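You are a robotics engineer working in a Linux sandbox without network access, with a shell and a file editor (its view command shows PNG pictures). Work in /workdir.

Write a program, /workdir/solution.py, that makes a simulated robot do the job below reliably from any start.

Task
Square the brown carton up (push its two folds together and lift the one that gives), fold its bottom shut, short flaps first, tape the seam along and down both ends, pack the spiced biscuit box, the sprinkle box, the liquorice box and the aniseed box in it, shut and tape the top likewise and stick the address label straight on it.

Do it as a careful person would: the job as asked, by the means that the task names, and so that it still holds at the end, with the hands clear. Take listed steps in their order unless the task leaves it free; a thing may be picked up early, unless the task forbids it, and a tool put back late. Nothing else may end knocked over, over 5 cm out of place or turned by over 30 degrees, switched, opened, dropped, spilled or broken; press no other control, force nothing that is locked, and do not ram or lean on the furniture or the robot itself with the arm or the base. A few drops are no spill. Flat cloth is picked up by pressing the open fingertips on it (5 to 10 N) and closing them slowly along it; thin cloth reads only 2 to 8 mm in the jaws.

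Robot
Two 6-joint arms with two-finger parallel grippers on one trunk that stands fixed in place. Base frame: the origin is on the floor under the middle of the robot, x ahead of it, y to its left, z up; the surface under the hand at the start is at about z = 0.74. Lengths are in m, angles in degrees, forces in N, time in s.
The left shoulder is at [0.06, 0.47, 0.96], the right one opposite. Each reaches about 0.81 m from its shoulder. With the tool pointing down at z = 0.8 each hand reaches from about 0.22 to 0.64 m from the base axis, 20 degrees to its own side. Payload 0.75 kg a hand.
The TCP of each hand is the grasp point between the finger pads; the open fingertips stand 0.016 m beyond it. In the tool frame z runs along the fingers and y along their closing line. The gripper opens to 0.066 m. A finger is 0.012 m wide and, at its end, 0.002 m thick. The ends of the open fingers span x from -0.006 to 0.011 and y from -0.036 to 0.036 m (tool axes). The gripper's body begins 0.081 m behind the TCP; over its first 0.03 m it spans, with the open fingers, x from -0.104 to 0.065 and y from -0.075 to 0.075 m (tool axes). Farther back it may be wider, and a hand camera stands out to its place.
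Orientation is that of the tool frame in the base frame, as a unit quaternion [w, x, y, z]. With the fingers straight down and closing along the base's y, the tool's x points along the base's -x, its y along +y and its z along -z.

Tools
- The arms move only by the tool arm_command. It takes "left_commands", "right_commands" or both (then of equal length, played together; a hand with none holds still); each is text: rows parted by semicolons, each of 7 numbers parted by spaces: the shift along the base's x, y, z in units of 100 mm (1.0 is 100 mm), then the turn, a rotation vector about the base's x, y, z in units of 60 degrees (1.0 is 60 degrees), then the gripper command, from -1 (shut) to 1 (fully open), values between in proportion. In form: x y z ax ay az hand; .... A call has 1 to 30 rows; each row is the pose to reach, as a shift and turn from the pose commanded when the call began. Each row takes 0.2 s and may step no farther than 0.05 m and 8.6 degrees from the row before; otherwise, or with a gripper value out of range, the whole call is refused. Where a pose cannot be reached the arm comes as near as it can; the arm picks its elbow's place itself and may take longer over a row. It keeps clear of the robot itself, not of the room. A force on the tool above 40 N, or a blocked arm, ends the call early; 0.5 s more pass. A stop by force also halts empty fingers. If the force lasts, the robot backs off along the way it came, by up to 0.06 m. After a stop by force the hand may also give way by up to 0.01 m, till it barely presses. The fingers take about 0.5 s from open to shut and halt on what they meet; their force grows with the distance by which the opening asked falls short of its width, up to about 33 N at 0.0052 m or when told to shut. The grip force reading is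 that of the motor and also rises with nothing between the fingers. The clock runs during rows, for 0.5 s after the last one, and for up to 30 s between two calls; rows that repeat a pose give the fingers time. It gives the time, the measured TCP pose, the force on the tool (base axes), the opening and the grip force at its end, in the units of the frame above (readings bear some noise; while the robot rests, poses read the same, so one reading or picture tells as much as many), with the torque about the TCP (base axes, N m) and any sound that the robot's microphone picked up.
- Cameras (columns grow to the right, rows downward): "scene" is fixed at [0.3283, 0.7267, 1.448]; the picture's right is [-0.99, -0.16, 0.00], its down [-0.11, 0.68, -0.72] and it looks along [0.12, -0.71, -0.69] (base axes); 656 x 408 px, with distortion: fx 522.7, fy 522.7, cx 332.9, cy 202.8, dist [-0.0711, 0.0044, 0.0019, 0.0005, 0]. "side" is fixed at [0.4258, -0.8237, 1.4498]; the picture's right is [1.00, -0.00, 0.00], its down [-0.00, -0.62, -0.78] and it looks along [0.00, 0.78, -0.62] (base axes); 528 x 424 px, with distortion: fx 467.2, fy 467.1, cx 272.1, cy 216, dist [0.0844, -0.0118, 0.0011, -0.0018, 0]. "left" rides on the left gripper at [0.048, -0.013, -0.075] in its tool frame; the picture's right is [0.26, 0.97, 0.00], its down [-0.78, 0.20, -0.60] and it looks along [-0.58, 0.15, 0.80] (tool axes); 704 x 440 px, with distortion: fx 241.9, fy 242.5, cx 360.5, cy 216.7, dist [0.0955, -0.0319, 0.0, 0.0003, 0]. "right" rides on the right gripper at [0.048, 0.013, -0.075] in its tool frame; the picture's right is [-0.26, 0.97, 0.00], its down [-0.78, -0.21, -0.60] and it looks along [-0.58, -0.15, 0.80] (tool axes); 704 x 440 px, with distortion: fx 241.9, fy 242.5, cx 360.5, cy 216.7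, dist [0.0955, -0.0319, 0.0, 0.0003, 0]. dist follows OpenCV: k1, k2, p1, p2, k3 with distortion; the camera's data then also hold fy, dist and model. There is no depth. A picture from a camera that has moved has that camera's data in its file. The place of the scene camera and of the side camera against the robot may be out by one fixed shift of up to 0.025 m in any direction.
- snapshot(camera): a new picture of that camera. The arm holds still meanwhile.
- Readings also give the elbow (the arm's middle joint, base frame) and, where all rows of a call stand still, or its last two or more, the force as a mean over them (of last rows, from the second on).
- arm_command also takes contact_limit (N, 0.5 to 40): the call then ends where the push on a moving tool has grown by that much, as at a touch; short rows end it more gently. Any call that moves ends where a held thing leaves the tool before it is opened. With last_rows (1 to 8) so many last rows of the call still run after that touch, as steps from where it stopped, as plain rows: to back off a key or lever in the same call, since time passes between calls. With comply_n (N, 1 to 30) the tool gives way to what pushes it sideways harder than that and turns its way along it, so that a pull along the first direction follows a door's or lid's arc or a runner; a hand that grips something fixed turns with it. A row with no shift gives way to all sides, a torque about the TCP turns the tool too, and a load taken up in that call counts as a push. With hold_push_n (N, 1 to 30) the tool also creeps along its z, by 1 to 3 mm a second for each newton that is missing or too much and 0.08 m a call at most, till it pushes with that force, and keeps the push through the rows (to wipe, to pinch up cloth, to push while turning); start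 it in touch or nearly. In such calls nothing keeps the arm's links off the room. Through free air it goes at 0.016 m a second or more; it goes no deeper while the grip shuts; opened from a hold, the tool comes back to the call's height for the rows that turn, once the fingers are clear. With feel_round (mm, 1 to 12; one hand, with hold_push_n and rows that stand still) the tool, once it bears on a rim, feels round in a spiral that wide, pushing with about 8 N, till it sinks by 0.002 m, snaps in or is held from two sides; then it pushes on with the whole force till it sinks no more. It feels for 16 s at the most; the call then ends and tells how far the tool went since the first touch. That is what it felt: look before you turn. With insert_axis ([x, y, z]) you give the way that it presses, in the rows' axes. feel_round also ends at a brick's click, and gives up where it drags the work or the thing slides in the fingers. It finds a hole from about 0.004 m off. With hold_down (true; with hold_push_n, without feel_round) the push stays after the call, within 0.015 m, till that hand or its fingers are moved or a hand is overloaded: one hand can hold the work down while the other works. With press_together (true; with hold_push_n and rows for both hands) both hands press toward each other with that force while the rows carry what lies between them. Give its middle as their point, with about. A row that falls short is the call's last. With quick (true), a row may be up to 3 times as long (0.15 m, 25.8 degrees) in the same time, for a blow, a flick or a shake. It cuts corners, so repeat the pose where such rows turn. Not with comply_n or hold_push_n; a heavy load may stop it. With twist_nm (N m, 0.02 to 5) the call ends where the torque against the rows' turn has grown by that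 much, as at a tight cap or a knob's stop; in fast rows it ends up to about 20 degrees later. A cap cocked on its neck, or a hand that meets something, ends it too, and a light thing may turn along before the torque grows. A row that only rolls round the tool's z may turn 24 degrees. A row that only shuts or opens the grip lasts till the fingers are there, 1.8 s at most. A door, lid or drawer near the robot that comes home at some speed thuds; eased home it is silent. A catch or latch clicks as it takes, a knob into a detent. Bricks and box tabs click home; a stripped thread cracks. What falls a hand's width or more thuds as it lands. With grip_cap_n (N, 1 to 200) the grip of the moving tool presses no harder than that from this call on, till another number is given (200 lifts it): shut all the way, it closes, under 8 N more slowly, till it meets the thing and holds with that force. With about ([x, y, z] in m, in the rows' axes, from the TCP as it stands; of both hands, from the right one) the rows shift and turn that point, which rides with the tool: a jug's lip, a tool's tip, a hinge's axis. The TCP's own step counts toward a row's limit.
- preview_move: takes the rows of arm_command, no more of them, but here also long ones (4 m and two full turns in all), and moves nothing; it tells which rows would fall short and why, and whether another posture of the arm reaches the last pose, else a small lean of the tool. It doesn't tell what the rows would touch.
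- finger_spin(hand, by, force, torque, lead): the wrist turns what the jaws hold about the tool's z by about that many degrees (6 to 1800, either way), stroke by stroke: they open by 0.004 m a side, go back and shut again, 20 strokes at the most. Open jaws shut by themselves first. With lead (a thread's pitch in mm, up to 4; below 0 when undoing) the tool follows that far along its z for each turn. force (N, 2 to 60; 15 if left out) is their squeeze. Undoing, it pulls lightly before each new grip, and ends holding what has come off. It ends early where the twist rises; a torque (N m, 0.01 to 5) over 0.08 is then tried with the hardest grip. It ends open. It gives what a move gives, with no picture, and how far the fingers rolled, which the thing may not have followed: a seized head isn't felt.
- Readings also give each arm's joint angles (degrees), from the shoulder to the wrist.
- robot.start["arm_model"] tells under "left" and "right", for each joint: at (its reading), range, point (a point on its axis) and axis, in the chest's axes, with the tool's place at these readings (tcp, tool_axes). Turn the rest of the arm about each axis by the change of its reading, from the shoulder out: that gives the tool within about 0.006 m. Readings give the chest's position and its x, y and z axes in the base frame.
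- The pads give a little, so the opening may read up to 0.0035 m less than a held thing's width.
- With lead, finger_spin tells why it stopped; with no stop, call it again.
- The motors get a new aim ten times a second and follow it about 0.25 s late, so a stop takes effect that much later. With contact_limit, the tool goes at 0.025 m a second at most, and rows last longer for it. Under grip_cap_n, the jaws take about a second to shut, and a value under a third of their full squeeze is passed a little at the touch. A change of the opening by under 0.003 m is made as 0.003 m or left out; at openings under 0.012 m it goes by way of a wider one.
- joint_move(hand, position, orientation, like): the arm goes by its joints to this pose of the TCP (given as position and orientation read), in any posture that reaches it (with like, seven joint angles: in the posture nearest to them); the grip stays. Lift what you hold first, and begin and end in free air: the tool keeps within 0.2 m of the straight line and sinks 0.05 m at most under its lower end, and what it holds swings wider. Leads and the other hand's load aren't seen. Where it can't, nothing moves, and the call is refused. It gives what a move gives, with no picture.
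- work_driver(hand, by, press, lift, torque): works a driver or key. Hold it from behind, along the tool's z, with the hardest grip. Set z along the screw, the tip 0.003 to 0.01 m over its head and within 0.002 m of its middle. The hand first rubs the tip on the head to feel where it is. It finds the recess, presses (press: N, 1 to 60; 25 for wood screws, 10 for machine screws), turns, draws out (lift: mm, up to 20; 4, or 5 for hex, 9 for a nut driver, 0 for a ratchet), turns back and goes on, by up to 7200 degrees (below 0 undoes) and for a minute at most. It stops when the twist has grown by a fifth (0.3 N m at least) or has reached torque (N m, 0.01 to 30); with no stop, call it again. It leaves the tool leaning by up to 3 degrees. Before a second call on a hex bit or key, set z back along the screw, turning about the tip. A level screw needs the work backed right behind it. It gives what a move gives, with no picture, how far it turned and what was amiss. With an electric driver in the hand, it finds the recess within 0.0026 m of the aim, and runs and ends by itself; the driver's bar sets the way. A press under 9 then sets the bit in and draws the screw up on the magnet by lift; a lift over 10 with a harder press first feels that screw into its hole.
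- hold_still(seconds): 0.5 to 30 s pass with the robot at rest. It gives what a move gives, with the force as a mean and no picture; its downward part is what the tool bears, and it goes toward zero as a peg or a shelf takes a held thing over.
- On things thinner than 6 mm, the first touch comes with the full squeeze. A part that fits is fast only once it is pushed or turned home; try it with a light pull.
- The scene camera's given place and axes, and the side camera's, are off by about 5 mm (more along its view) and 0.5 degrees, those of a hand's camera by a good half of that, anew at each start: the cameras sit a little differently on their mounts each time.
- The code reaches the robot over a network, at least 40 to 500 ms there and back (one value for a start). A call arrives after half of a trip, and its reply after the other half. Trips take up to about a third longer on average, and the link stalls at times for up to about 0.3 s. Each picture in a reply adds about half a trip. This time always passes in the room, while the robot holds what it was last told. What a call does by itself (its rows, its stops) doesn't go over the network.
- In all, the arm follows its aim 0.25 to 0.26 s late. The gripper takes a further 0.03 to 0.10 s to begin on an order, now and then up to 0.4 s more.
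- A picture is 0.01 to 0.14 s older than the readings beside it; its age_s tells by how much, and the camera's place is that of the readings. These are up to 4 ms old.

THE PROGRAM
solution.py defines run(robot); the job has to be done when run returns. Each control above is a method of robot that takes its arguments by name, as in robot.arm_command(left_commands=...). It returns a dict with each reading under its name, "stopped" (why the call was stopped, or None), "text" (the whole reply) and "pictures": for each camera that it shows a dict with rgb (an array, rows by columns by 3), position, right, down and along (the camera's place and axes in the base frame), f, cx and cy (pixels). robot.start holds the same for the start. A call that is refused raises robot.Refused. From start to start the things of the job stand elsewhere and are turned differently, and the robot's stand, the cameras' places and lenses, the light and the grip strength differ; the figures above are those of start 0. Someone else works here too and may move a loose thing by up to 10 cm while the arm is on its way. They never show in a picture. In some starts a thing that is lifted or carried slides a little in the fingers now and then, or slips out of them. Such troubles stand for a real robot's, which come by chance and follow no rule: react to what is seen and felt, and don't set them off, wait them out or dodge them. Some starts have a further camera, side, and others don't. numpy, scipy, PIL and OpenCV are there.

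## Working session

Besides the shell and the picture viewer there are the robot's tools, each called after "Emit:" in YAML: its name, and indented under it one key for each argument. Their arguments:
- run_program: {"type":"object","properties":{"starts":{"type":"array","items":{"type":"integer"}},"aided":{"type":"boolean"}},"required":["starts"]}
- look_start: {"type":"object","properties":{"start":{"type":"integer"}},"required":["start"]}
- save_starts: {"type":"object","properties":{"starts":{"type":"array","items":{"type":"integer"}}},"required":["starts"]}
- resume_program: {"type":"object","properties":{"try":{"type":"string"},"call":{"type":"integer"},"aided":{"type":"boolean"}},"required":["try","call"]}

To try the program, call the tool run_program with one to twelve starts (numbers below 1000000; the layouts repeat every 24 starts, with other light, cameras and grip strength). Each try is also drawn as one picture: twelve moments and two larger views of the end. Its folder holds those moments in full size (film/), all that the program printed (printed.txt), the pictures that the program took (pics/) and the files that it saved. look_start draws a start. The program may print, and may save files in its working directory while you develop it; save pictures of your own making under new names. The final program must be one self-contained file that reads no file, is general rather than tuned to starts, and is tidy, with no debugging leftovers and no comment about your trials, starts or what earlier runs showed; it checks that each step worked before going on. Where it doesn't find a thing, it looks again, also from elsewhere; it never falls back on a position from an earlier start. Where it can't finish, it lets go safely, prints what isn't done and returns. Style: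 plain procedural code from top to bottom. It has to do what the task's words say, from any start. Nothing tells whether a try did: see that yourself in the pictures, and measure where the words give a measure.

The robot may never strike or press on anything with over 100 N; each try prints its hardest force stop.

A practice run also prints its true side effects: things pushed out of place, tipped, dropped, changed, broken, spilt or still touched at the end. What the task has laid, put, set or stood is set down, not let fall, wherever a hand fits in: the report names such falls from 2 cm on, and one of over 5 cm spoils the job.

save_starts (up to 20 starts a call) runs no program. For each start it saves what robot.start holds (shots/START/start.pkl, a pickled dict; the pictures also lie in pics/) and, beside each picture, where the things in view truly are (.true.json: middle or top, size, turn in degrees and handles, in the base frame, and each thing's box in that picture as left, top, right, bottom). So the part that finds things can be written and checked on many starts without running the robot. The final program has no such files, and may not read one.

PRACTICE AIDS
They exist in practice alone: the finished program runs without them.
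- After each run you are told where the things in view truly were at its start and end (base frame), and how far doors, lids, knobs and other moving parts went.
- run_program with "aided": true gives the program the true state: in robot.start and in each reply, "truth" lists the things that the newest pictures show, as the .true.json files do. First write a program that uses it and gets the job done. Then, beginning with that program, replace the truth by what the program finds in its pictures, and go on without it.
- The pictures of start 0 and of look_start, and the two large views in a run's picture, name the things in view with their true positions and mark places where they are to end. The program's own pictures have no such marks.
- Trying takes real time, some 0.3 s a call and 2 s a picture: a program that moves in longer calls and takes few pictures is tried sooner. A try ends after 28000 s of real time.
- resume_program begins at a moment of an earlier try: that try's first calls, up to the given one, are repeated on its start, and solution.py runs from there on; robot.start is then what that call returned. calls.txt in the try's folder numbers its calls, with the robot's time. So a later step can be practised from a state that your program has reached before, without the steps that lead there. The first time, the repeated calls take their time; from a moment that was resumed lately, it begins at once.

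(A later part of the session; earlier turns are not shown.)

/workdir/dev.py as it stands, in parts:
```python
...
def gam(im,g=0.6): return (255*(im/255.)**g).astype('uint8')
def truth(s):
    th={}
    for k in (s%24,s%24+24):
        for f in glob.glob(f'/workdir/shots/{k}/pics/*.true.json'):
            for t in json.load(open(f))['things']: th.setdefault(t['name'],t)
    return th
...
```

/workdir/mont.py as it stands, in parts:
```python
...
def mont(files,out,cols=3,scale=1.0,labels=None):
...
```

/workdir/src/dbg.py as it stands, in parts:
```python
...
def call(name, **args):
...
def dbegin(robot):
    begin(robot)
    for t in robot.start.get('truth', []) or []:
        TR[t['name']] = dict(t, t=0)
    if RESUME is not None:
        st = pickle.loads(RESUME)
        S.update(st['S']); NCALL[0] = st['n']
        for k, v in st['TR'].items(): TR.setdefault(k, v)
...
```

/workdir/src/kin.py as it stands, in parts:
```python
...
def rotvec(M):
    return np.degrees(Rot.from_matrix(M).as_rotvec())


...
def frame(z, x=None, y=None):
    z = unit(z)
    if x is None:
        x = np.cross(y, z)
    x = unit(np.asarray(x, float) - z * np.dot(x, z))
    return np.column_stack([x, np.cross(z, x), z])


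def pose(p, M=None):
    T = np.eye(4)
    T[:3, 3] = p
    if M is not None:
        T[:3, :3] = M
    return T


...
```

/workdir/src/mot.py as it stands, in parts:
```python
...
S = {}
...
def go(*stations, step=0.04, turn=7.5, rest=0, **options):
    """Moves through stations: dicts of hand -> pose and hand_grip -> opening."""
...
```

```bash
cd /workdir; ls; ls runs | tail -20; cat src/kin.py src/cam.py src/mot.py src/dbg.py build.py; cat src/e1.py
```

```text
build.py
dev.py
fitfr.py
mont.py
pics
runs
sh.py
shots
solution.py
src
start0
v
003_start9
004_start8
005_start8
006_start2
007_start2
008_start10
009_start10
009_start3
010_start10
011_start10
012_start10
013_start10
014_start10
import numpy as np
import cv2
from scipy.spatial.transform import Rotation as Rot

UP = np.array([0.0, 0.0, 1.0])
TABLE = 0.74
SHOULDER = {'left': np.array([0.06, 0.47, 0.96]), 'right': np.array([0.06, -0.47, 0.96])}
MIRROR = {'left': -1.0, 'right': 1.0}
JOINT_LO = np.array([-175.0, -104.0, 2.0, -175.0, -105.0, -175.0])
JOINT_HI = np.array([175.0, 70.0, 178.0, 175.0, 126.0, 175.0])


def unit(v):
    v = np.asarray(v, float)
    return v / np.linalg.norm(v)


def rot(axis, deg):
    return cv2.Rodrigues(unit(axis) * np.radians(deg))[0]


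def rotvec(M):
    return np.degrees(Rot.from_matrix(M).as_rotvec())


def from_quat(q):
    return Rot.from_quat([q[1], q[2], q[3], q[0]]).as_matrix()


def to_quat(M):
    return np.roll(Rot.from_matrix(M).as_quat(), 1)


def frame(z, x=None, y=None):
    z = unit(z)
    if x is None:
        x = np.cross(y, z)
    x = unit(np.asarray(x, float) - z * np.dot(x, z))
    return np.column_stack([x, np.cross(z, x), z])


def pose(p, M=None):
    T = np.eye(4)
    T[:3, 3] = p
    if M is not None:
        T[:3, :3] = M
    return T


def inv(T):
    return pose(-T[:3, :3].T @ T[:3, 3], T[:3, :3].T)


def at(T, p):
    return np.asarray(p, float) @ T[:3, :3].T + T[:3, 3]


def between(A, B, s):
    turn = cv2.Rodrigues(np.radians(rotvec(B[:3, :3] @ A[:3, :3].T)) * s)[0]
    return pose(A[:3, 3] + s * (B[:3, 3] - A[:3, 3]), turn @ A[:3, :3])


def rx(a):
    c, s = np.cos(a), np.sin(a)
    return np.array([[1, 0, 0], [0, c, -s], [0, s, c]])


def ry(a):
    c, s = np.cos(a), np.sin(a)
    return np.array([[c, 0, s], [0, 1, 0], [-s, 0, c]])


def rz(a):
    c, s = np.cos(a), np.sin(a)
    return np.array([[c, -s, 0], [s, c, 0], [0, 0, 1]])


TOOL_IN_FLANGE = np.array([[0, 0, 1.0], [0, 1, 0], [-1, 0, 0]])
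UPPER_ARM = np.array([0.05955, 0, 0.3])
FOREARM, HAND = 0.3, 0.2


def fk(h, q, chain=False):
    m = MIRROR[h]
    a = np.radians(q)
    R2 = rz(m * a[0]) @ ry(a[1])
    elbow = SHOULDER[h] + R2 @ UPPER_ARM
    R3 = R2 @ ry(a[2] - np.pi / 2)
    wrist = elbow + R3[:, 0] * FOREARM
    R6 = R3 @ rx(m * a[3]) @ ry(a[4]) @ rx(m * a[5])
    T = pose(wrist + R6[:, 0] * HAND, R6 @ TOOL_IN_FLANGE)
    return (T, elbow, wrist) if chain else T


def ik(h, T):
    """Joint solutions (elbow up, facing forward), the usual wrist posture first."""
    m = MIRROR[h]
    w = T[:3, 3] - T[:3, 2] * HAND - SHOULDER[h]
    d, r, l1 = np.linalg.norm(w), np.hypot(w[0], w[1]), np.linalg.norm(UPPER_ARM)
    if not 0.1 < d < l1 + FOREARM - 0.002:
        return []
    yaw = np.arctan2(w[1], w[0])
    rise = np.arctan2(w[2], r) + np.arccos((l1 * l1 + d * d - FOREARM ** 2) / (2 * l1 * d))
    q2 = np.arctan2(UPPER_ARM[2], UPPER_ARM[0]) - rise
    pitch = -np.arctan2(w[2] - l1 * np.sin(rise), r - l1 * np.cos(rise))
    W = (rz(yaw) @ ry(pitch)).T @ T[:3, :3] @ TOOL_IN_FLANGE.T
    out = []
    for s in (1, -1):
        q5 = s * np.arccos(np.clip(W[0, 0], -1, 1))
        q4 = np.arctan2(s * W[1, 0], -s * W[2, 0])
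        q6 = np.arctan2(s * W[0, 1], s * W[0, 2])
        q = np.degrees([m * yaw, q2, pitch - q2 + np.pi / 2, m * q4, q5, m * q6])
        if np.all(q > JOINT_LO) and np.all(q < JOINT_HI):
            out.append(q)
    return out


def make_view(pic):
    """A picture with its lens and its place (camera to base)."""
    K = np.array([[pic['f'], 0, pic['cx']], [0, pic.get('fy', pic['f']), pic['cy']], [0, 0, 1.0]])
    u, _, vt = np.linalg.svd(np.column_stack([pic['right'], pic['down'], pic['along']]))
    dist = np.zeros(5) if pic.get('dist') is None else np.array(pic['dist'], float)
    return {'rgb': np.ascontiguousarray(pic['rgb']), 'K': K, 'dist': dist, 'T': pose(pic['position'], u @ vt)}


def project(view, P, T=None):
    """Pixels of base points; NaN for points behind or far beside the camera."""
    c = at(inv(view['T'] if T is None else T), P)
    z = np.where(c[..., 2] > 0.01, c[..., 2], np.nan)
    x, y = c[..., 0] / z, c[..., 1] / z
    r2 = x * x + y * y
    r2 = np.where(r2 < 3.0, r2, np.nan)
    k1, k2, p1, p2, k3 = view['dist']
    g = 1 + r2 * (k1 + r2 * (k2 + r2 * k3))
    K = view['K']
    return np.stack([K[0, 0] * (x * g + 2 * p1 * x * y + p2 * (r2 + 2 * x * x)) + K[0, 2],
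                     K[1, 1] * (y * g + p1 * (r2 + 2 * y * y) + 2 * p2 * x * y) + K[1, 2]], -1)


def rays(view, uv):
    n = cv2.undistortPoints(np.asarray(uv, float).reshape(-1, 1, 2), view['K'], view['dist']).reshape(-1, 2)
    return np.column_stack([n, np.ones(len(n))]) @ view['T'][:3, :3].T


def on_level(view, uv, z):
    d, o = rays(view, uv), view['T'][:3, 3]
    return o + d * ((z - o[2]) / d[:, 2])[:, None]


def sample(img, uv):
    m = np.nan_to_num(uv, nan=-9.0).astype(np.float32)
    return cv2.remap(img, m[..., 0], m[..., 1], cv2.INTER_LINEAR, borderValue=0)


HANDS = ('left', 'right')
OPEN, SHUT = 0.066, 0.0
STICKING = np.array([0.24, 0.42, 0.38, 0.15, 0.11, 0.28])
SAG = np.array([0.0, 2.2, 1.5, 2.5, 1.65, 0.0])
S = {}


def call(name, **args):
    """One call to the robot; its readings are kept."""
    reply = getattr(S['robot'], name)(**args)
    if 'left_position' in reply:
        S['read'] = reply
    return reply


def tool(h):
    return pose(S['read'][h + '_position'], from_quat(S['read'][h + '_orientation']))


def joints(h):
    return np.delete(np.array(S['read'][h + '_joint angles']), 2)


def force(h):
    return np.array(S['read'][h + '_ft_force'])


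def opening(h):
    return S['read'][h + '_grip_width']


def levers(h, q):
    """How far the TCP rises per radian of each joint."""
    z = fk(h, q)[2, 3]
    return np.array([fk(h, q + d)[2, 3] - z for d in np.eye(6) * 0.1]) / np.radians(0.1)


def nearest_joints(h, T, near):
    return min(ik(h, T), key=lambda q: np.abs(q - near).sum(), default=None)


def begin(robot):
    S.clear()
    S.update(robot=robot, read=robot.start, aim={}, sent={}, grip={}, q={}, lead={})
    for h in HANDS:
        q = joints(h)
        S['aim'][h], S['q'][h], S['grip'][h], S['lead'][h] = tool(h), q, OPEN, np.zeros(6)
        S['sent'][h] = fk(h, q + SAG * levers(h, q))


def with_allowance(h, T):
    """The pose to command so that the soft, sticky joints come to rest at T."""
    q = nearest_joints(h, T, S['q'][h])
    if q is None:
        return T
    S['lead'][h] = np.clip(S['lead'][h] + 2 * (q - S['q'][h]), -STICKING, STICKING)
    S['q'][h] = q
    return fk(h, q + S['lead'][h] + SAG * levers(h, q))


def play(rows, **options):
    """Sends rows of (pose, opening) per hand. False if the motion was cut short."""
    count = len(next(iter(rows.values())))
    for first in range(0, count, 30):
        texts, sent = {}, {}
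        for h, own in rows.items():
            A = B = S['sent'][h]
            lines = []
            for T, w in own[first:first + 30]:
                T = with_allowance(h, T)
                size = max(np.linalg.norm((T - B)[:3, 3]) / 0.0495, np.linalg.norm(rotvec(T[:3, :3] @ B[:3, :3].T)) / 8.5)
                B = between(B, T, 1 / max(size, 1.0))
                row = (*(10 * (B - A)[:3, 3]), *(rotvec(B[:3, :3] @ A[:3, :3].T) / 60), np.clip(w / 0.033 - 1, -1, 1))
                lines.append(' '.join('%.4f' % v for v in row))
            texts[h + '_commands'], sent[h] = ';'.join(lines), B
        reply = call('arm_command', **texts, **options)
        cut = bool(reply['stopped']) or 'out of reach' in reply['text']
        for h, own in rows.items():
            S['aim'][h], S['grip'][h] = own[first:first + 30][-1]
            S['sent'][h] = sent[h]
            if cut:
                S['aim'][h] = S['sent'][h] = tool(h)
                S['q'][h] = joints(h)
        if cut:
            return False
    return True


def go(*stations, step=0.04, turn=7.5, rest=0, **options):
    """Moves through stations: dicts of hand -> pose and hand_grip -> opening."""
    used = [h for h in HANDS if any(h in s or h + '_grip' in s for s in stations)]
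    now = {h: (S['aim'][h], S['grip'][h]) for h in used}
    rows = {h: [] for h in used}
    for s in stations:
        goal = {h: (s.get(h, now[h][0]), s.get(h + '_grip', now[h][1])) for h in used}
        n = s.get('rows', 1)
        for h in used:
            A, B = now[h][0], goal[h][0]
            n = max(n, np.linalg.norm(B[:3, 3] - A[:3, 3]) / s.get('step', step),
                    np.linalg.norm(rotvec(B[:3, :3] @ A[:3, :3].T)) / s.get('turn', turn))
        n = int(np.ceil(n - 1e-6))
        for h in used:
            rows[h] += [(between(now[h][0], goal[h][0], k / n), goal[h][1]) for k in range(1, n + 1)]
        now = goal
    for h in used:
        rows[h] += [now[h]] * rest
    return play(rows, **options)


def shifted(T, d):
    return pose(T[:3, 3] + np.asarray(d, float), T[:3, :3])


def settle(goals, tolerance=0.0015, tries=2):
    """Makes up for the sag and friction of the joints, in free air."""
    for _ in range(tries):
        miss = {h: T[:3, 3] - tool(h)[:3, 3] for h, T in goals.items()}
        if max(np.linalg.norm(d) for d in miss.values()) < tolerance:
            return
        go({h: shifted(S['aim'][h], np.clip(d, -0.02, 0.02)) for h, d in miss.items()}, rest=1)


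def look(camera):
    return make_view(call('snapshot', camera=camera)['pictures'][camera])


# ---- development only ----
import pickle, os, sys
np.set_printoptions(precision=4, suppress=True, linewidth=200)
TR = {}
_call = call
NCALL = [0]
def call(name, **args):
    r = _call(name, **args)
    NCALL[0] += 1
    if name in ('arm_command','joint_move'):
        if r['stopped']: print('  STOP', NCALL[0], r['stopped'])
        for l in r['text'].split('\n'):
            if not any(l.startswith(k) for k in ('stop','time','left_','right_','chest','left joints','right joints')): print('  TEXT', NCALL[0], l[:200])
    for t in r.get('truth', []) or []:
        TR[t['name']] = dict(t, t=NCALL[0])
    return r
def dbegin(robot):
    begin(robot)
    for t in robot.start.get('truth', []) or []:
        TR[t['name']] = dict(t, t=0)
    if RESUME is not None:
        st = pickle.loads(RESUME)
        S.update(st['S']); NCALL[0] = st['n']
        for k, v in st['TR'].items(): TR.setdefault(k, v)
def mark(name):
    pickle.dump({'S': {k: v for k, v in S.items() if k not in ('robot', 'read')}, 'n': NCALL[0], 'TR': TR}, open('mark_%s.pkl' % name, 'wb'))
    print('MARK', name, NCALL[0], 't=%.0f' % S['read']['time'])
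def ang(n):
    t = TR.get('brown carton ' + n)
    return '?' if t is None else ('%.1f' % t['now'] if t['now'] < 9 else '%.0f' % t['now']) + ('' if t['t'] == NCALL[0] else '~')
def cs():
    c = TR['brown carton']
    return 'C%s y%.0f t%.0f%s wall L%s R%s | bot L%s R%s F%s B%s | top L%s R%s F%s B%s' % (c['centre'], c['yaw'], c['tilt'], '' if c['t'] == NCALL[0] else '~', ang('left wall'), ang('right wall'), *[ang(s + ' ' + e + ' flap') for e in ('bottom', 'top') for s in ('left', 'right', 'front', 'back')])
def hs(h):
    T = tool(h); A = S['aim'][h]
    return '%s p%s e%s r%s F%s w%.1f' % (h[0], np.round(T[:3, 3], 3), np.round((T - A)[:3, 3] * 1000).astype(int), np.round(rotvec(T[:3, :3] @ A[:3, :3].T), 1), np.round(force(h)).astype(int), opening(h) * 1000)
def wait(s): return call('hold_still', seconds=s)
import sys,glob,os
# usage: build.py part1 part2 ... [@run:mark]
parts=[a for a in sys.argv[1:] if not a.startswith('@')]
res=[a[1:] for a in sys.argv[1:] if a.startswith('@')]
s=''.join(open('/workdir/src/%s.py'%p).read() for p in parts)
if 'dbg' in parts:
    b=None
    if res:
        r,m=res[0].split(':')
        d=glob.glob('/workdir/runs/%03d_*'%int(r))[0]
        b=open(glob.glob(d+'/**/mark_%s.pkl'%m,recursive=True)[0],'rb').read()
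        import pickle; print('resume',os.path.basename(d),pickle.loads(b)['n'])
    s+='\nRESUME = %r\n'%b
open('/workdir/solution.py','w').write(s)
compile(s,'solution.py','exec')

def run(robot):
    dbegin(robot)
    c=TR['brown carton']
    C=pose([c['centre'][0],c['centre'][1],TABLE],rot(UP,c['yaw']+90))  # x: toward top flaps, y: left
    ML=frame([0,0,-1],x=[-1,0,0]); MR=frame([0.1,0,-1],x=[0,-1,0])
    def tl(p): return C@pose(np.array(p)-ML@[0.0025,0,0.016],ML)
    def tr(p,M=MR): return C@pose(np.array(p)-M@[0.0025,0,0.016],M)
    go({'left':tl([0.03,0.0,0.1]),'right':tr([-0.15,-0.2,0.1]),'left_grip':0,'right_grip':0})
    g={'left':tl([0.03,0.0,0.02]),'right':tr([-0.15,-0.2,0.004])}
    go(g,step=0.01);settle(g)
    go({'left':tl([0.03,0.0,0.0])},step=0.01);print(hs('left'))
    go({'right':tr([-0.132,-0.2,0.004])},step=0.005);print(hs('right'),cs())
    for a in (5,10,20,30,45,60,75,90):
        r=0.080 if a<25 else 0.072
        go({'right':tr([-0.052-r*np.cos(np.radians(a)),-0.2,0.004+r*np.sin(np.radians(a))],frame([0.1+min(a,45)/80,0,-1],x=[0,-1,0]))},step=0.008);print(a,force('right'),cs())
    go({'right':shifted(S['aim']['right'],[-0.05,0,0.06])},step=0.02);print(cs())
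    wait(2);print(cs());wait(10);print(cs())
    look('scene');look('right')
    mark('flap')
```

```bash
cd /workdir; cat dev.py sh.py mont.py; cat shots/10/*scene*.true.json 2>/dev/null | head -100; ls shots/10 shots/10/pics
```

```text
import sys,json,glob,pickle,os,re
import numpy as np, cv2
exec(open('/workdir/src/kin.py').read()+open('/workdir/src/cam.py').read())
from mont import mont
np.set_printoptions(precision=4,suppress=True,linewidth=200)
def loadview(f):
    p=json.load(open(f[:-4]+'.json')); p['rgb']=cv2.imread(f)[:,:,::-1]
    return make_view(p)
def ortho(v,T,xr,yr,res,z=0):
    xs=np.arange(xr[0],xr[1],res);ys=np.arange(yr[1],yr[0],-res)
    X,Y=np.meshgrid(xs,ys);P=at(T,np.stack([X,Y,0*X+z],-1))
    return sample(v['rgb'],project(v,P))
def grid(im,xr,yr,res,step=0.02):
    im=im.copy()
    for x in np.arange(np.ceil(xr[0]/step)*step,xr[1],step):
        u=int(round((x-xr[0])/res)); im[::4,min(u,im.shape[1]-1)]=(255,255,255); cv2.putText(im,'%d'%round(x*1000),(u+2,im.shape[0]-4),0,0.4,(255,255,0),1)
    for y in np.arange(np.ceil(yr[0]/step)*step,yr[1],step):
        u=int(round((yr[1]-y)/res)); im[min(u,im.shape[0]-1),::4]=(255,255,255); cv2.putText(im,'%d'%round(y*1000),(2,u-2),0,0.4,(255,255,0),1)
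    return im
def gam(im,g=0.6): return (255*(im/255.)**g).astype('uint8')
def truth(s):
    th={}
    for k in (s%24,s%24+24):
        for f in glob.glob(f'/workdir/shots/{k}/pics/*.true.json'):
            for t in json.load(open(f))['things']: th.setdefault(t['name'],t)
    return th
def startviews(s):
    d=pickle.load(open(f'/workdir/shots/{s}/start.pkl','rb'))
    return {c:make_view(p) for c,p in d['pictures'].items()}
def scatter(series,out,cols=3,size=(380,260)):
    ims=[]
    for name,x,y in series:
        im=np.full((size[1],size[0],3),255,np.uint8);x=np.array(x,float);y=np.array(y,float)
        x0,x1,y0,y1=x.min(),x.max()+1e-9,y.min(),y.max()+1e-9
        f=lambda a,b:(int(20+(a-x0)/(x1-x0)*(size[0]-40)),int(size[1]-20-(b-y0)/(y1-y0)*(size[1]-45)))
        cv2.line(im,f(x0,0),f(x1,0),(200,200,200));cv2.line(im,f(0,y0),f(0,y1),(200,200,200))
        for a,b in zip(x,y): cv2.circle(im,f(a,b),2,(200,0,0),-1)
        cv2.putText(im,'x %.3g..%.3g  y %.3g..%.3g'%(x0,x1,y0,y1),(4,size[1]-4),0,0.4,(0,0,0),1)
        ims.append(im)
    mont(ims,out,cols,1.0,[s[0] for s in series])
# usage: sh.py run cols scale [index list or camera filter]
from dev import *
d=sorted(glob.glob('runs/%03d_*'%int(sys.argv[1].split(':')[0])))
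if ':' in sys.argv[1]: d=[x for x in d if x.endswith('start'+sys.argv[1].split(':')[1])]
d=d[0]
fs=[f for f in sorted(glob.glob(d+'/pics/*.png')) if '/000_' not in f]
sel=sys.argv[4:]
if sel and sel[0]=='film': fs=sorted(glob.glob(d+'/film/*.png'));sel=sel[1:]
if sel and sel[0]=='own': fs=sorted(glob.glob(d+'/*.png')+glob.glob(d+'/*.jpg'));fs=[f for f in fs if 'film' not in f];sel=sel[1:]
if sel and not sel[0].lstrip('-').replace(':','').replace('-','').isdigit(): fs=[f for f in fs if sel[0] in os.path.basename(f)];sel=sel[1:]
if sel:
    o=[]
    for s in sel:
        if ':' in s: o+=fs[slice(*[int(x) if x else None for x in s.split(':')])]
        else: o.append(fs[int(s)])
    fs=o
print(len(fs))
mont([gam(cv2.imread(f),0.75) for f in fs],'v/a.png',int(sys.argv[2]),float(sys.argv[3]),[os.path.basename(f) for f in fs])
import sys,cv2,numpy as np
def mont(files,out,cols=3,scale=1.0,labels=None):
    ims=[]
    for i,f in enumerate(files):
        im=cv2.imread(f) if isinstance(f,str) else f
        if im is None: im=np.zeros((10,10,3),np.uint8)
        im=cv2.resize(im,None,fx=scale,fy=scale,interpolation=cv2.INTER_CUBIC if scale>1 else cv2.INTER_AREA)
        t=labels[i] if labels else (f[-32:] if isinstance(f,str) else str(i))
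        cv2.putText(im,t,(4,14),0,0.45,(0,0,0),3);cv2.putText(im,t,(4,14),0,0.45,(0,255,255),1)
        ims.append(im)
    h=max(i.shape[0] for i in ims);w=max(i.shape[1] for i in ims)
    rows=(len(ims)+cols-1)//cols
    M=np.zeros((rows*h,cols*w,3),np.uint8)
    for k,im in enumerate(ims):
        r,c=divmod(k,cols);M[r*h:r*h+im.shape[0],c*w:c*w+im.shape[1]]=im
    cv2.imwrite(out,M)
if __name__=='__main__':
    mont(sys.argv[4:],sys.argv[1],int(sys.argv[2]),float(sys.argv[3]))
shots/10:
pics
start.pkl

shots/10/pics:
000_left.json
000_left.png
000_left.true.json
000_right.json
000_right.png
000_right.true.json
000_scene.json
000_scene.png
000_scene.true.json
000_side.json
000_side.png
000_side.true.json
```

```bash
cd /workdir; python3 -c "
from dev import *
th=truth(10)
for k,v in th.items(): print(json.dumps(v))
"; python3 -c "
from dev import *
mont([gam(cv2.imread(f),0.8) for f in ['start0/pics/000_scene.png','start0/pics/000_side.png','shots/10/pics/000_scene.png','shots/10/pics/000_side.png']],'v/a.png',2,1.3)"
```

```text
{"name": "brown carton", "centre": [0.4, 0.085, 0.742], "size": [0.24, 0.101, 0.004], "yaw": -90.0, "tilt": 0, "foot_top_z": [0.74, 0.743], "box": [243, 249, 276, 260]}
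{"name": "spiced biscuit box", "centre": [0.282, 0.305, 0.76], "size": [0.14, 0.055, 0.04], "yaw": -71.0, "tilt": 0, "foot_top_z": [0.74, 0.78], "box": [270, 260, 294, 307]}
{"name": "brown carton inside", "top": [0.355, 0.085, 0.828], "size": [0.228, 0.158], "yaw": -90.0}
{"name": "sprinkle box", "centre": [0.386, 0.375, 0.76], "size": [0.11, 0.055, 0.04], "yaw": -77.0, "tilt": 0, "foot_top_z": [0.74, 0.78], "box": [219, 267, 250, 310]}
{"name": "liquorice box", "centre": [0.621, 0.199, 0.755], "size": [0.075, 0.05, 0.03], "yaw": -86.0, "tilt": 0, "foot_top_z": [0.74, 0.77], "box": [179, 218, 206, 242]}
{"name": "aniseed box", "centre": [0.569, 0.295, 0.756], "size": [0.08, 0.045, 0.032], "yaw": 80.0, "tilt": 0, "foot_top_z": [0.74, 0.772], "box": [175, 240, 207, 268]}
{"name": "address label", "centre": [0.615, -0.27, 0.815], "size": [0.076, 0.114, 0.0], "yaw": -90.0, "tilt": 0, "foot_top_z": [0.814, 0.816], "box": [253, 143, 278, 154]}
{"name": "brown carton back bottom flap", "centre": [0.306, -0.085, 0.752], "handles": [[0.271, -0.124, 0.752]], "moves": "turns", "axis": [0.0, -1.0, 0.0], "pivot": [0.349, -0.085, 0.752], "now": 0.0, "shut_open": [90.0, 0.0], "box": [298, 187, 341, 231]}
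{"name": "brown carton back wall", "centre": [0.4, -0.085, 0.752], "moves": "turns", "axis": [-1.0, 0.0, 0.0], "pivot": [0.4, -0.205, 0.75], "now": 178.0, "shut_open": [90.0, 0.0], "box": [267, 179, 325, 225]}
{"name": "brown carton left wall", "centre": [0.4, 0.12, 0.749], "moves": "turns", "axis": [-1.0, 0.0, 0.0], "pivot": [0.4, 0.035, 0.75], "now": 2.0, "shut_open": [90.0, 0.0], "box": [244, 217, 296, 258]}
{"name": "brown carton left bottom flap", "centre": [0.31, 0.12, 0.749], "handles": [[0.275, 0.093, 0.75]], "moves": "turns", "axis": [0.0, -1.0, 0.03], "pivot": [0.353, 0.12, 0.749], "now": 0.0, "shut_open": [90.0, 0.0], "box": [274, 225, 323, 267]}
{"name": "brown carton back top flap", "centre": [0.494, -0.085, 0.752], "handles": [[0.529, -0.085, 0.752]], "moves": "turns", "axis": [0.0, 1.0, 0.0], "pivot": [0.451, -0.085, 0.752], "now": 0.0, "shut_open": [90.0, 0.0], "box": [247, 174, 296, 216]}
{"name": "brown carton front bottom flap", "centre": [0.306, 0.085, 0.742], "handles": [[0.271, 0.124, 0.742]], "moves": "turns", "axis": [0.0, 1.0, 0.0], "pivot": [0.349, 0.085, 0.742], "now": 0.0, "shut_open": [90.0, 0.0], "box": [276, 222, 332, 267]}
{"name": "brown carton left top flap", "centre": [0.49, 0.12, 0.749], "handles": [[0.525, 0.12, 0.749]], "moves": "turns", "axis": [0.0, 1.0, -0.03], "pivot": [0.447, 0.12, 0.749], "now": 0.0, "shut_open": [90.0, 0.0], "box": [218, 211, 268, 249]}
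{"name": "brown carton front top flap", "centre": [0.494, 0.085, 0.742], "handles": [[0.529, 0.085, 0.742]], "moves": "turns", "axis": [0.0, -1.0, 0.0], "pivot": [0.451, 0.085, 0.742], "now": 0.0, "shut_open": [90.0, 0.0], "box": [217, 211, 267, 249]}
{"name": "blue tape gun", "centre": [0.409, -0.343, 0.769], "size": [0.307, 0.125, 0.058], "yaw": -10.0, "tilt": 0, "foot_top_z": [0.74, 0.798], "handles": [[0.314, -0.344, 0.769]], "box": [295, 151, 321, 171]}
```

View /workdir/v/a.png

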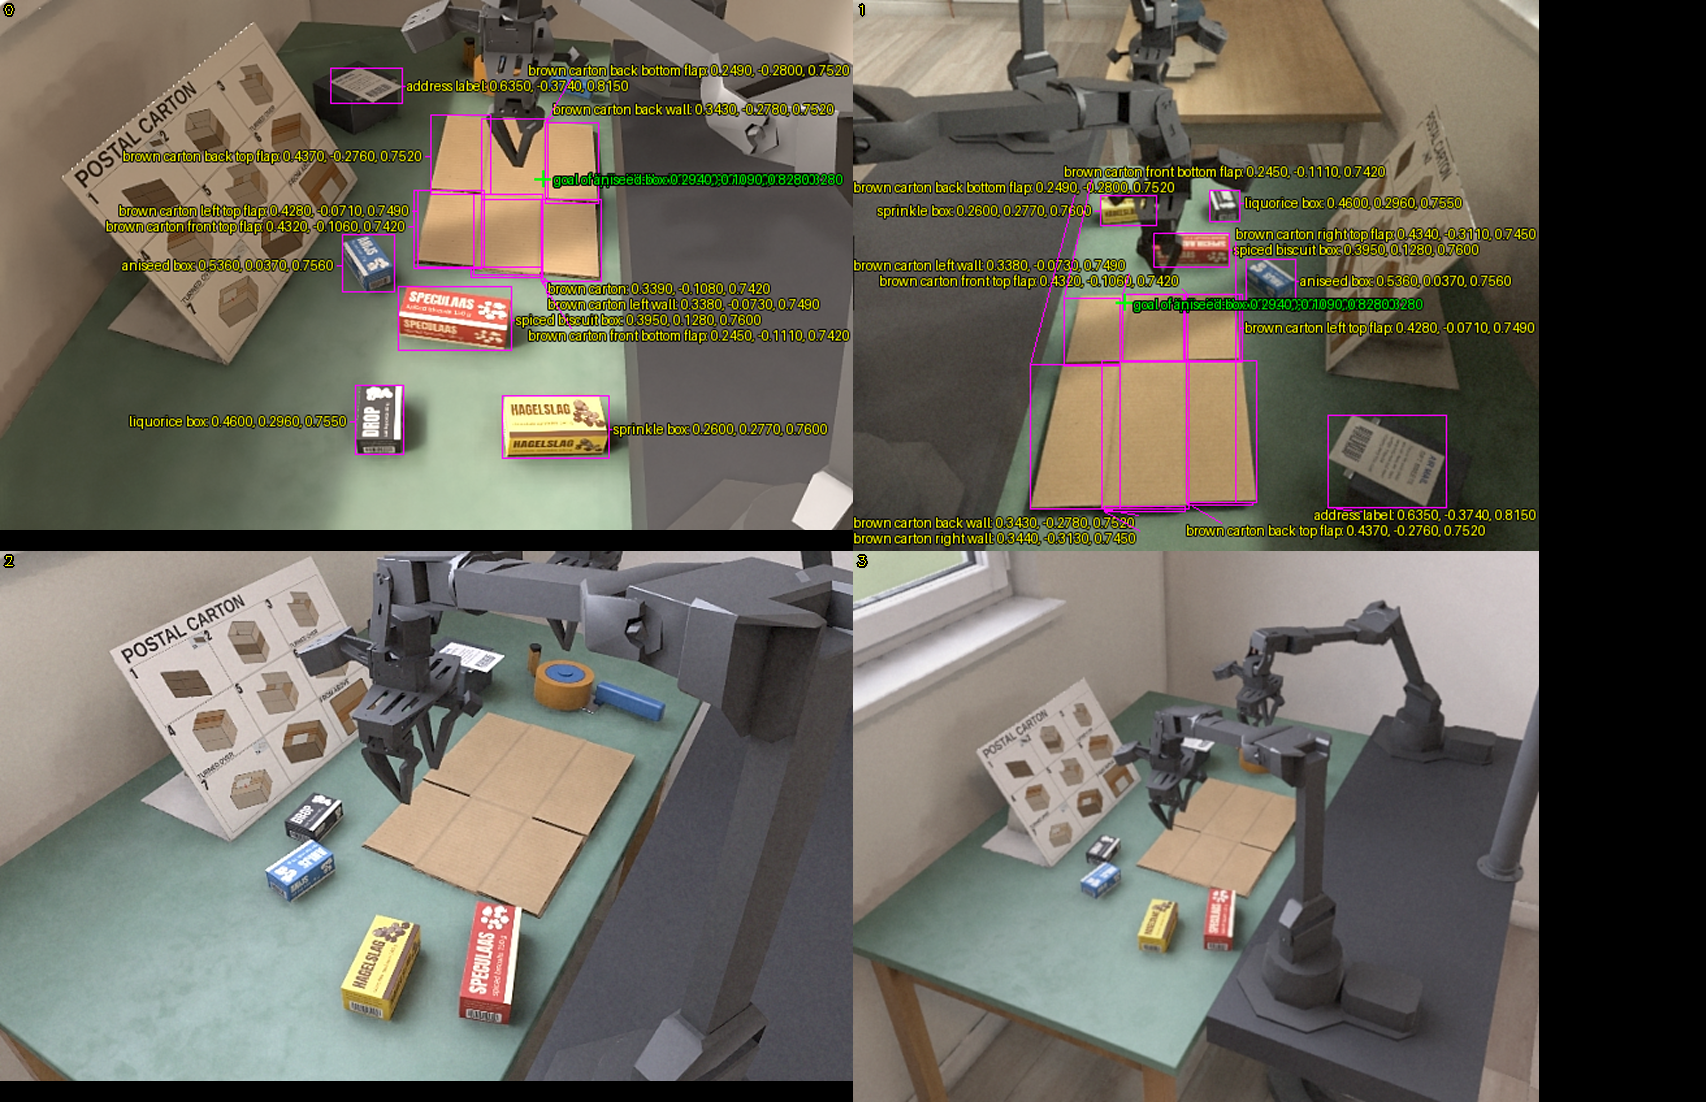

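```bash
cd /workdir; cat > src/e1.py <<'E'

def prev(h,T):
    A=S['sent'][h]
    row=(*(10*(T-A)[:3,3]),*(rotvec(T[:3,:3]@A[:3,:3].T)/60),1)
    return call('preview_move',**{h+'_commands':' '.join('%.4f'%v for v in row)})['text']
def run(robot):
    dbegin(robot)
    go({'left':pose([0.35,0.45,1.0],frame([0,0,-1],x=[-1,0,0])),'right':pose([0.45,-0.2,0.95],frame([0,0,-1],x=[-1,0,0]))})
    print(prev('right',pose([0.45,-0.2,0.8],frame([0,0,-1],x=[-1,0,0]))))
    print(prev('right',pose([0.1,-0.2,0.76],frame([0,0,-1],x=[-1,0,0]))))
    for name,M in (('down cam-back',frame([0,0,-1],x=[-1,0,0])),('down cam-right',frame([0,0,-1],x=[0,-1,0])),('down cam-left',frame([0,0,-1],x=[0,1,0])),('fwd30 cam-back',frame([0.5,0,-0.866],x=[-1,0,0])),('fwd30 cam-right',frame([0.5,0,-0.866],x=[0,-1,0])),('fwd60 cam-back',frame([0.866,0,-0.5],x=[-1,0,0])),('left60',frame([0,0.866,-0.5],x=[0,0,-1]))):
        out=[]
        for y,z in ((-0.1,0.76),(-0.1,0.82),(-0.1,0.9),(-0.1,1.0),(-0.3,0.76),(0.05,0.9)):
            lo,hi=0.0,0.5
            for i in range(7):
                m=(lo+hi)/2
                t=prev('right',pose([m,y,z],M))
                if 'short' in t.lower() and 'no row' not in t.lower(): lo=m;why=t
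                else: hi=m
            out.append('%.3f%s'%(hi,'b' if lo>0 and 'body' in why else '?'))
        print(name,out)
E
python3 build.py kin cam mot dbg e1
```

```text
(no output)
```

Emit:
run_program:
  starts: [10]
  aided: true

```text
start 10: the program ran to its end; ended at 16 s after 297 calls; force stops 0; side effects: none; picture: runs/015_start10/film.png
truly, at the start (base frame, m): brown carton middle [0.4, 0.085, 0.742], turned -90.0 degrees; spiced biscuit box middle [0.282, 0.305, 0.76], turned -71.0 degrees; brown carton inside top [0.355, 0.085, 0.828], turned -90.0 degrees; sprinkle box middle [0.386, 0.375, 0.76], turned -77.0 degrees; liquorice box middle [0.621, 0.199, 0.755], turned -86.0 degrees; aniseed box middle [0.569, 0.295, 0.756], turned 80.0 degrees; address label middle [0.615, -0.27, 0.815], turned -90.0 degrees; brown carton back bottom flap middle [0.306, -0.085, 0.752], turned to 0.0 degrees (shut 90.0, open 0.0); brown carton back wall middle [0.4, -0.085, 0.752], turned to 178.0 degrees (shut 90.0, open 0.0); brown carton left wall middle [0.4, 0.12, 0.749], turned to 2.0 degrees (shut 90.0, open 0.0); brown carton left bottom flap middle [0.31, 0.12, 0.749], turned to 0.0 degrees (shut 90.0, open 0.0); brown carton back top flap middle [0.494, -0.085, 0.752], turned to 0.0 degrees (shut 90.0, open 0.0); brown carton front bottom flap middle [0.306, 0.085, 0.742], turned to 0.0 degrees (shut 90.0, open 0.0); brown carton left top flap middle [0.49, 0.12, 0.749], turned to 0.0 degrees (shut 90.0, open 0.0); brown carton front top flap middle [0.494, 0.085, 0.742], turned to 0.0 degrees (shut 90.0, open 0.0); blue tape gun middle [0.409, -0.343, 0.769], turned -10.0 degrees
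truly, at the end (base frame, m): brown carton middle [0.4, 0.085, 0.742], turned -90.0 degrees; spiced biscuit box middle [0.282, 0.305, 0.76], turned -71.0 degrees; brown carton inside top [0.355, 0.085, 0.828], turned -90.0 degrees; sprinkle box middle [0.386, 0.375, 0.76], turned -77.0 degrees; liquorice box middle [0.621, 0.199, 0.755], turned -86.0 degrees; aniseed box middle [0.569, 0.295, 0.756], turned 80.0 degrees; address label middle [0.615, -0.27, 0.815], turned -90.0 degrees; blue tape gun middle [0.409, -0.343, 0.769], turned -10.0 degrees; brown carton back top flap middle [0.494, -0.085, 0.752], turned to 0.0 degrees (shut 90.0, open 0.0); brown carton back wall middle [0.4, -0.085, 0.752], turned to 178.0 degrees (shut 90.0, open 0.0); label feeder middle [0.641, -0.27, 0.777], turned -90.0 degrees; brown carton back bottom flap middle [0.306, -0.085, 0.752], turned to 0.0 degrees (shut 90.0, open 0.0); brown carton front top flap middle [0.494, 0.085, 0.742], turned to 0.0 degrees (shut 90.0, open 0.0); brown carton left top flap middle [0.49, 0.12, 0.749], turned to 0.0 degrees (shut 90.0, open 0.0); brown carton front bottom flap middle [0.306, 0.085, 0.742], turned to 0.0 degrees (shut 90.0, open 0.0); brown carton left wall middle [0.4, 0.12, 0.749], turned to 2.0 degrees (shut 90.0, open 0.0)
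truly, parts that move: brown carton back bottom flap turns from 90 (shut) to 0 (open) degrees: 0 at the start, 0 to 0 on the way, 0 at the end; brown carton back wall turns from 90 (shut) to 0 (open) degrees: 178 at the start, 178 to 178 on the way, 178 at the end; brown carton left wall turns from 90 (shut) to 0 (open) degrees: 2 at the start, 2 to 2 on the way, 2 at the end; brown carton left bottom flap turns from 90 (shut) to 0 (open) degrees: 0 at the start, 0 to 0 on the way, 0 at the end; brown carton back top flap turns from 90 (shut) to 0 (open) degrees: 0 at the start, 0 to 0 on the way, 0 at the end; brown carton front bottom flap turns from 90 (shut) to 0 (open) degrees: 0 at the start, 0 to 0 on the way, 0 at the end; brown carton left top flap turns from 90 (shut) to 0 (open) degrees: 0 at the start, 0 to 0 on the way, 0 at the end; brown carton front top flap turns from 90 (shut) to 0 (open) degrees: 0 at the start, 0 to 0 on the way, 0 at the end
every row is in reach
right hand would fall short: row 1 (row 1: the arm would meet the robot's body; short by 0.108 m and 0.0 degrees; no clear posture reaches the last pose from here)
down cam-back ['0.234b', '0.191b', '0.004?', '0.004?', '0.234b', '0.004?']
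down cam-right ['0.254b', '0.227b', '0.004?', '0.004?', '0.254b', '0.004?']
down cam-left ['0.254b', '0.227b', '0.082?', '0.082?', '0.254b', '0.094?']
fwd30 cam-back ['0.277b', '0.203b', '0.004?', '0.004?', '0.277b', '0.004?']
fwd30 cam-right ['0.293b', '0.254b', '0.004?', '0.004?', '0.293b', '0.004?']
fwd60 cam-back ['0.359b', '0.285b', '0.004?', '0.004?', '0.422?', '0.008b']
left60 ['0.254b', '0.238b', '0.066?', '0.074?', '0.309?', '0.109?']
```

```bash
cd /workdir; python3 - <<'E'
from dev import *
for s in range(24):
    th=truth(s); c=th['brown carton']; g=th.get('blue tape gun'); l=th.get('address label')
    print(s,c['centre'][:2],c['yaw'],'gun',g and (g['centre'][:2],g['yaw']),'lab',l and (l['centre'][:2],l['yaw']),[tuple(th[n]['centre'][:2]) for n in ('spiced biscuit box','sprinkle box','liquorice box','aniseed box') if n in th])
E
```

```text
0 [0.339, -0.108] -88.0 gun None lab ([0.635, -0.374], -123.0) [(0.395, 0.128), (0.26, 0.277), (0.46, 0.296), (0.536, 0.037)]
1 [0.443, -0.025] -90.0 gun ([0.412, -0.384], 1.0) lab ([0.705, -0.366], -78.0) [(0.308, 0.314), (0.504, 0.273), (0.554, 0.166), (0.28, 0.123)]
2 [0.4, -0.065] -90.0 gun ([0.409, -0.493], -10.0) lab ([0.615, -0.42], -90.0) [(0.401, 0.118), (0.431, 0.268), (0.598, -0.08), (0.613, 0.228)]
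3 [0.4, -0.06] -88.0 gun ([0.414, -0.456], 4.0) lab ([0.663, -0.327], -79.0) [(0.321, 0.332), (0.588, 0.234), (0.504, 0.333), (0.418, 0.187)]
4 [0.35, 0.015] -66.0 gun ([0.366, -0.365], -1.0) lab ([0.588, -0.298], -98.0) [(0.279, 0.335), (0.412, 0.25), (0.548, 0.125), (0.567, 0.337)]
5 [0.377, -0.022] -82.0 gun None lab ([0.596, -0.334], -103.0) [(0.276, 0.294), (0.422, 0.207), (0.418, 0.416), (0.536, 0.168)]
6 [0.322, 0.048] -98.0 gun None lab ([0.606, -0.348], -110.0) [(0.506, 0.245), (0.309, 0.271), (0.542, 0.146), (0.576, 0.388)]
7 [0.496, -0.112] -95.0 gun ([0.541, -0.518], -12.0) lab ([0.771, -0.378], -94.0) [(0.43, 0.342), (0.399, 0.182), (0.64, 0.105), (0.625, 0.239)]
8 [0.391, -0.021] -101.0 gun ([0.358, -0.486], -3.0) lab ([0.581, -0.33], -74.0) [(0.254, 0.337), (0.4, 0.193), (0.532, 0.165), (0.564, 0.299)]
9 [0.4, 0.085] -90.0 gun ([0.409, -0.343], -10.0) lab ([0.615, -0.27], -90.0) [(0.409, 0.431), (0.404, 0.282), (0.595, 0.325), (0.593, -0.02)]
10 [0.4, 0.085] -90.0 gun ([0.409, -0.343], -10.0) lab ([0.615, -0.27], -90.0) [(0.282, 0.305), (0.386, 0.375), (0.621, 0.199), (0.569, 0.295)]
11 [0.362, 0.106] -81.0 gun ([0.444, -0.3], -10.0) lab ([0.676, -0.27], -86.0) [(0.388, 0.316), (0.542, 0.435), (0.653, 0.115), (0.574, 0.249)]
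12 [0.286, -0.036] -90.0 gun ([0.35, -0.4], -14.0) lab ([0.641, -0.363], -111.0) [(0.284, 0.355), (0.309, 0.18), (0.524, 0.142), (0.502, 0.004)]
13 [0.38, -0.07] -80.0 gun ([0.378, -0.461], -27.0) lab ([0.627, -0.367], -111.0) [(0.239, 0.242), (0.375, 0.14), (0.385, 0.295), (0.539, 0.22)]
14 [0.371, 0.051] -94.0 gun ([0.407, -0.356], -11.0) lab ([0.629, -0.337], -78.0) [(0.307, 0.262), (0.384, 0.405), (0.488, 0.27), (0.583, 0.103)]
15 [0.405, 0.013] -77.0 gun ([0.396, -0.373], -10.0) lab ([0.713, -0.361], -97.0) [(0.343, 0.317), (0.541, 0.359), (0.639, -0.077), (0.596, 0.095)]
16 [0.353, 0.138] -87.0 gun None lab ([0.683, -0.199], -123.0) [(0.319, 0.356), (0.485, 0.371), (0.636, 0.464), (0.625, 0.261)]
17 [0.462, -0.078] -89.0 gun None lab ([0.665, -0.37], -90.0) [(0.634, 0.261), (0.31, 0.336), (0.403, 0.325), (0.653, 0.092)]
18 [0.45, 0.035] -90.0 gun None lab ([0.665, -0.32], -90.0) [(0.371, 0.256), (0.468, 0.392), (0.609, 0.355), (0.637, 0.107)]
19 [0.413, -0.062] -75.0 gun None lab ([0.725, -0.326], -117.0) [(0.373, 0.236), (0.585, 0.264), (0.498, 0.144), (0.606, 0.133)]
20 [0.333, -0.134] -74.0 gun None lab ([0.648, -0.446], -110.0) [(0.302, 0.122), (0.522, 0.244), (0.451, 0.105), (0.645, -0.085)]
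21 [0.315, 0.009] -99.0 gun None lab ([0.673, -0.388], -75.0) [(0.248, 0.309), (0.342, 0.218), (0.471, 0.274), (0.523, 0.135)]
22 [0.4, 0.085] -90.0 gun ([0.409, -0.343], -10.0) lab ([0.615, -0.27], -90.0) [(0.254, 0.381), (0.44, 0.242), (0.594, 0.269), (0.532, 0.417)]
23 [0.365, -0.104] -101.0 gun ([0.359, -0.493], -10.0) lab ([0.565, -0.42], -90.0) [(0.316, 0.098), (0.349, 0.218), (0.579, 0.062), (0.458, 0.17)]
```

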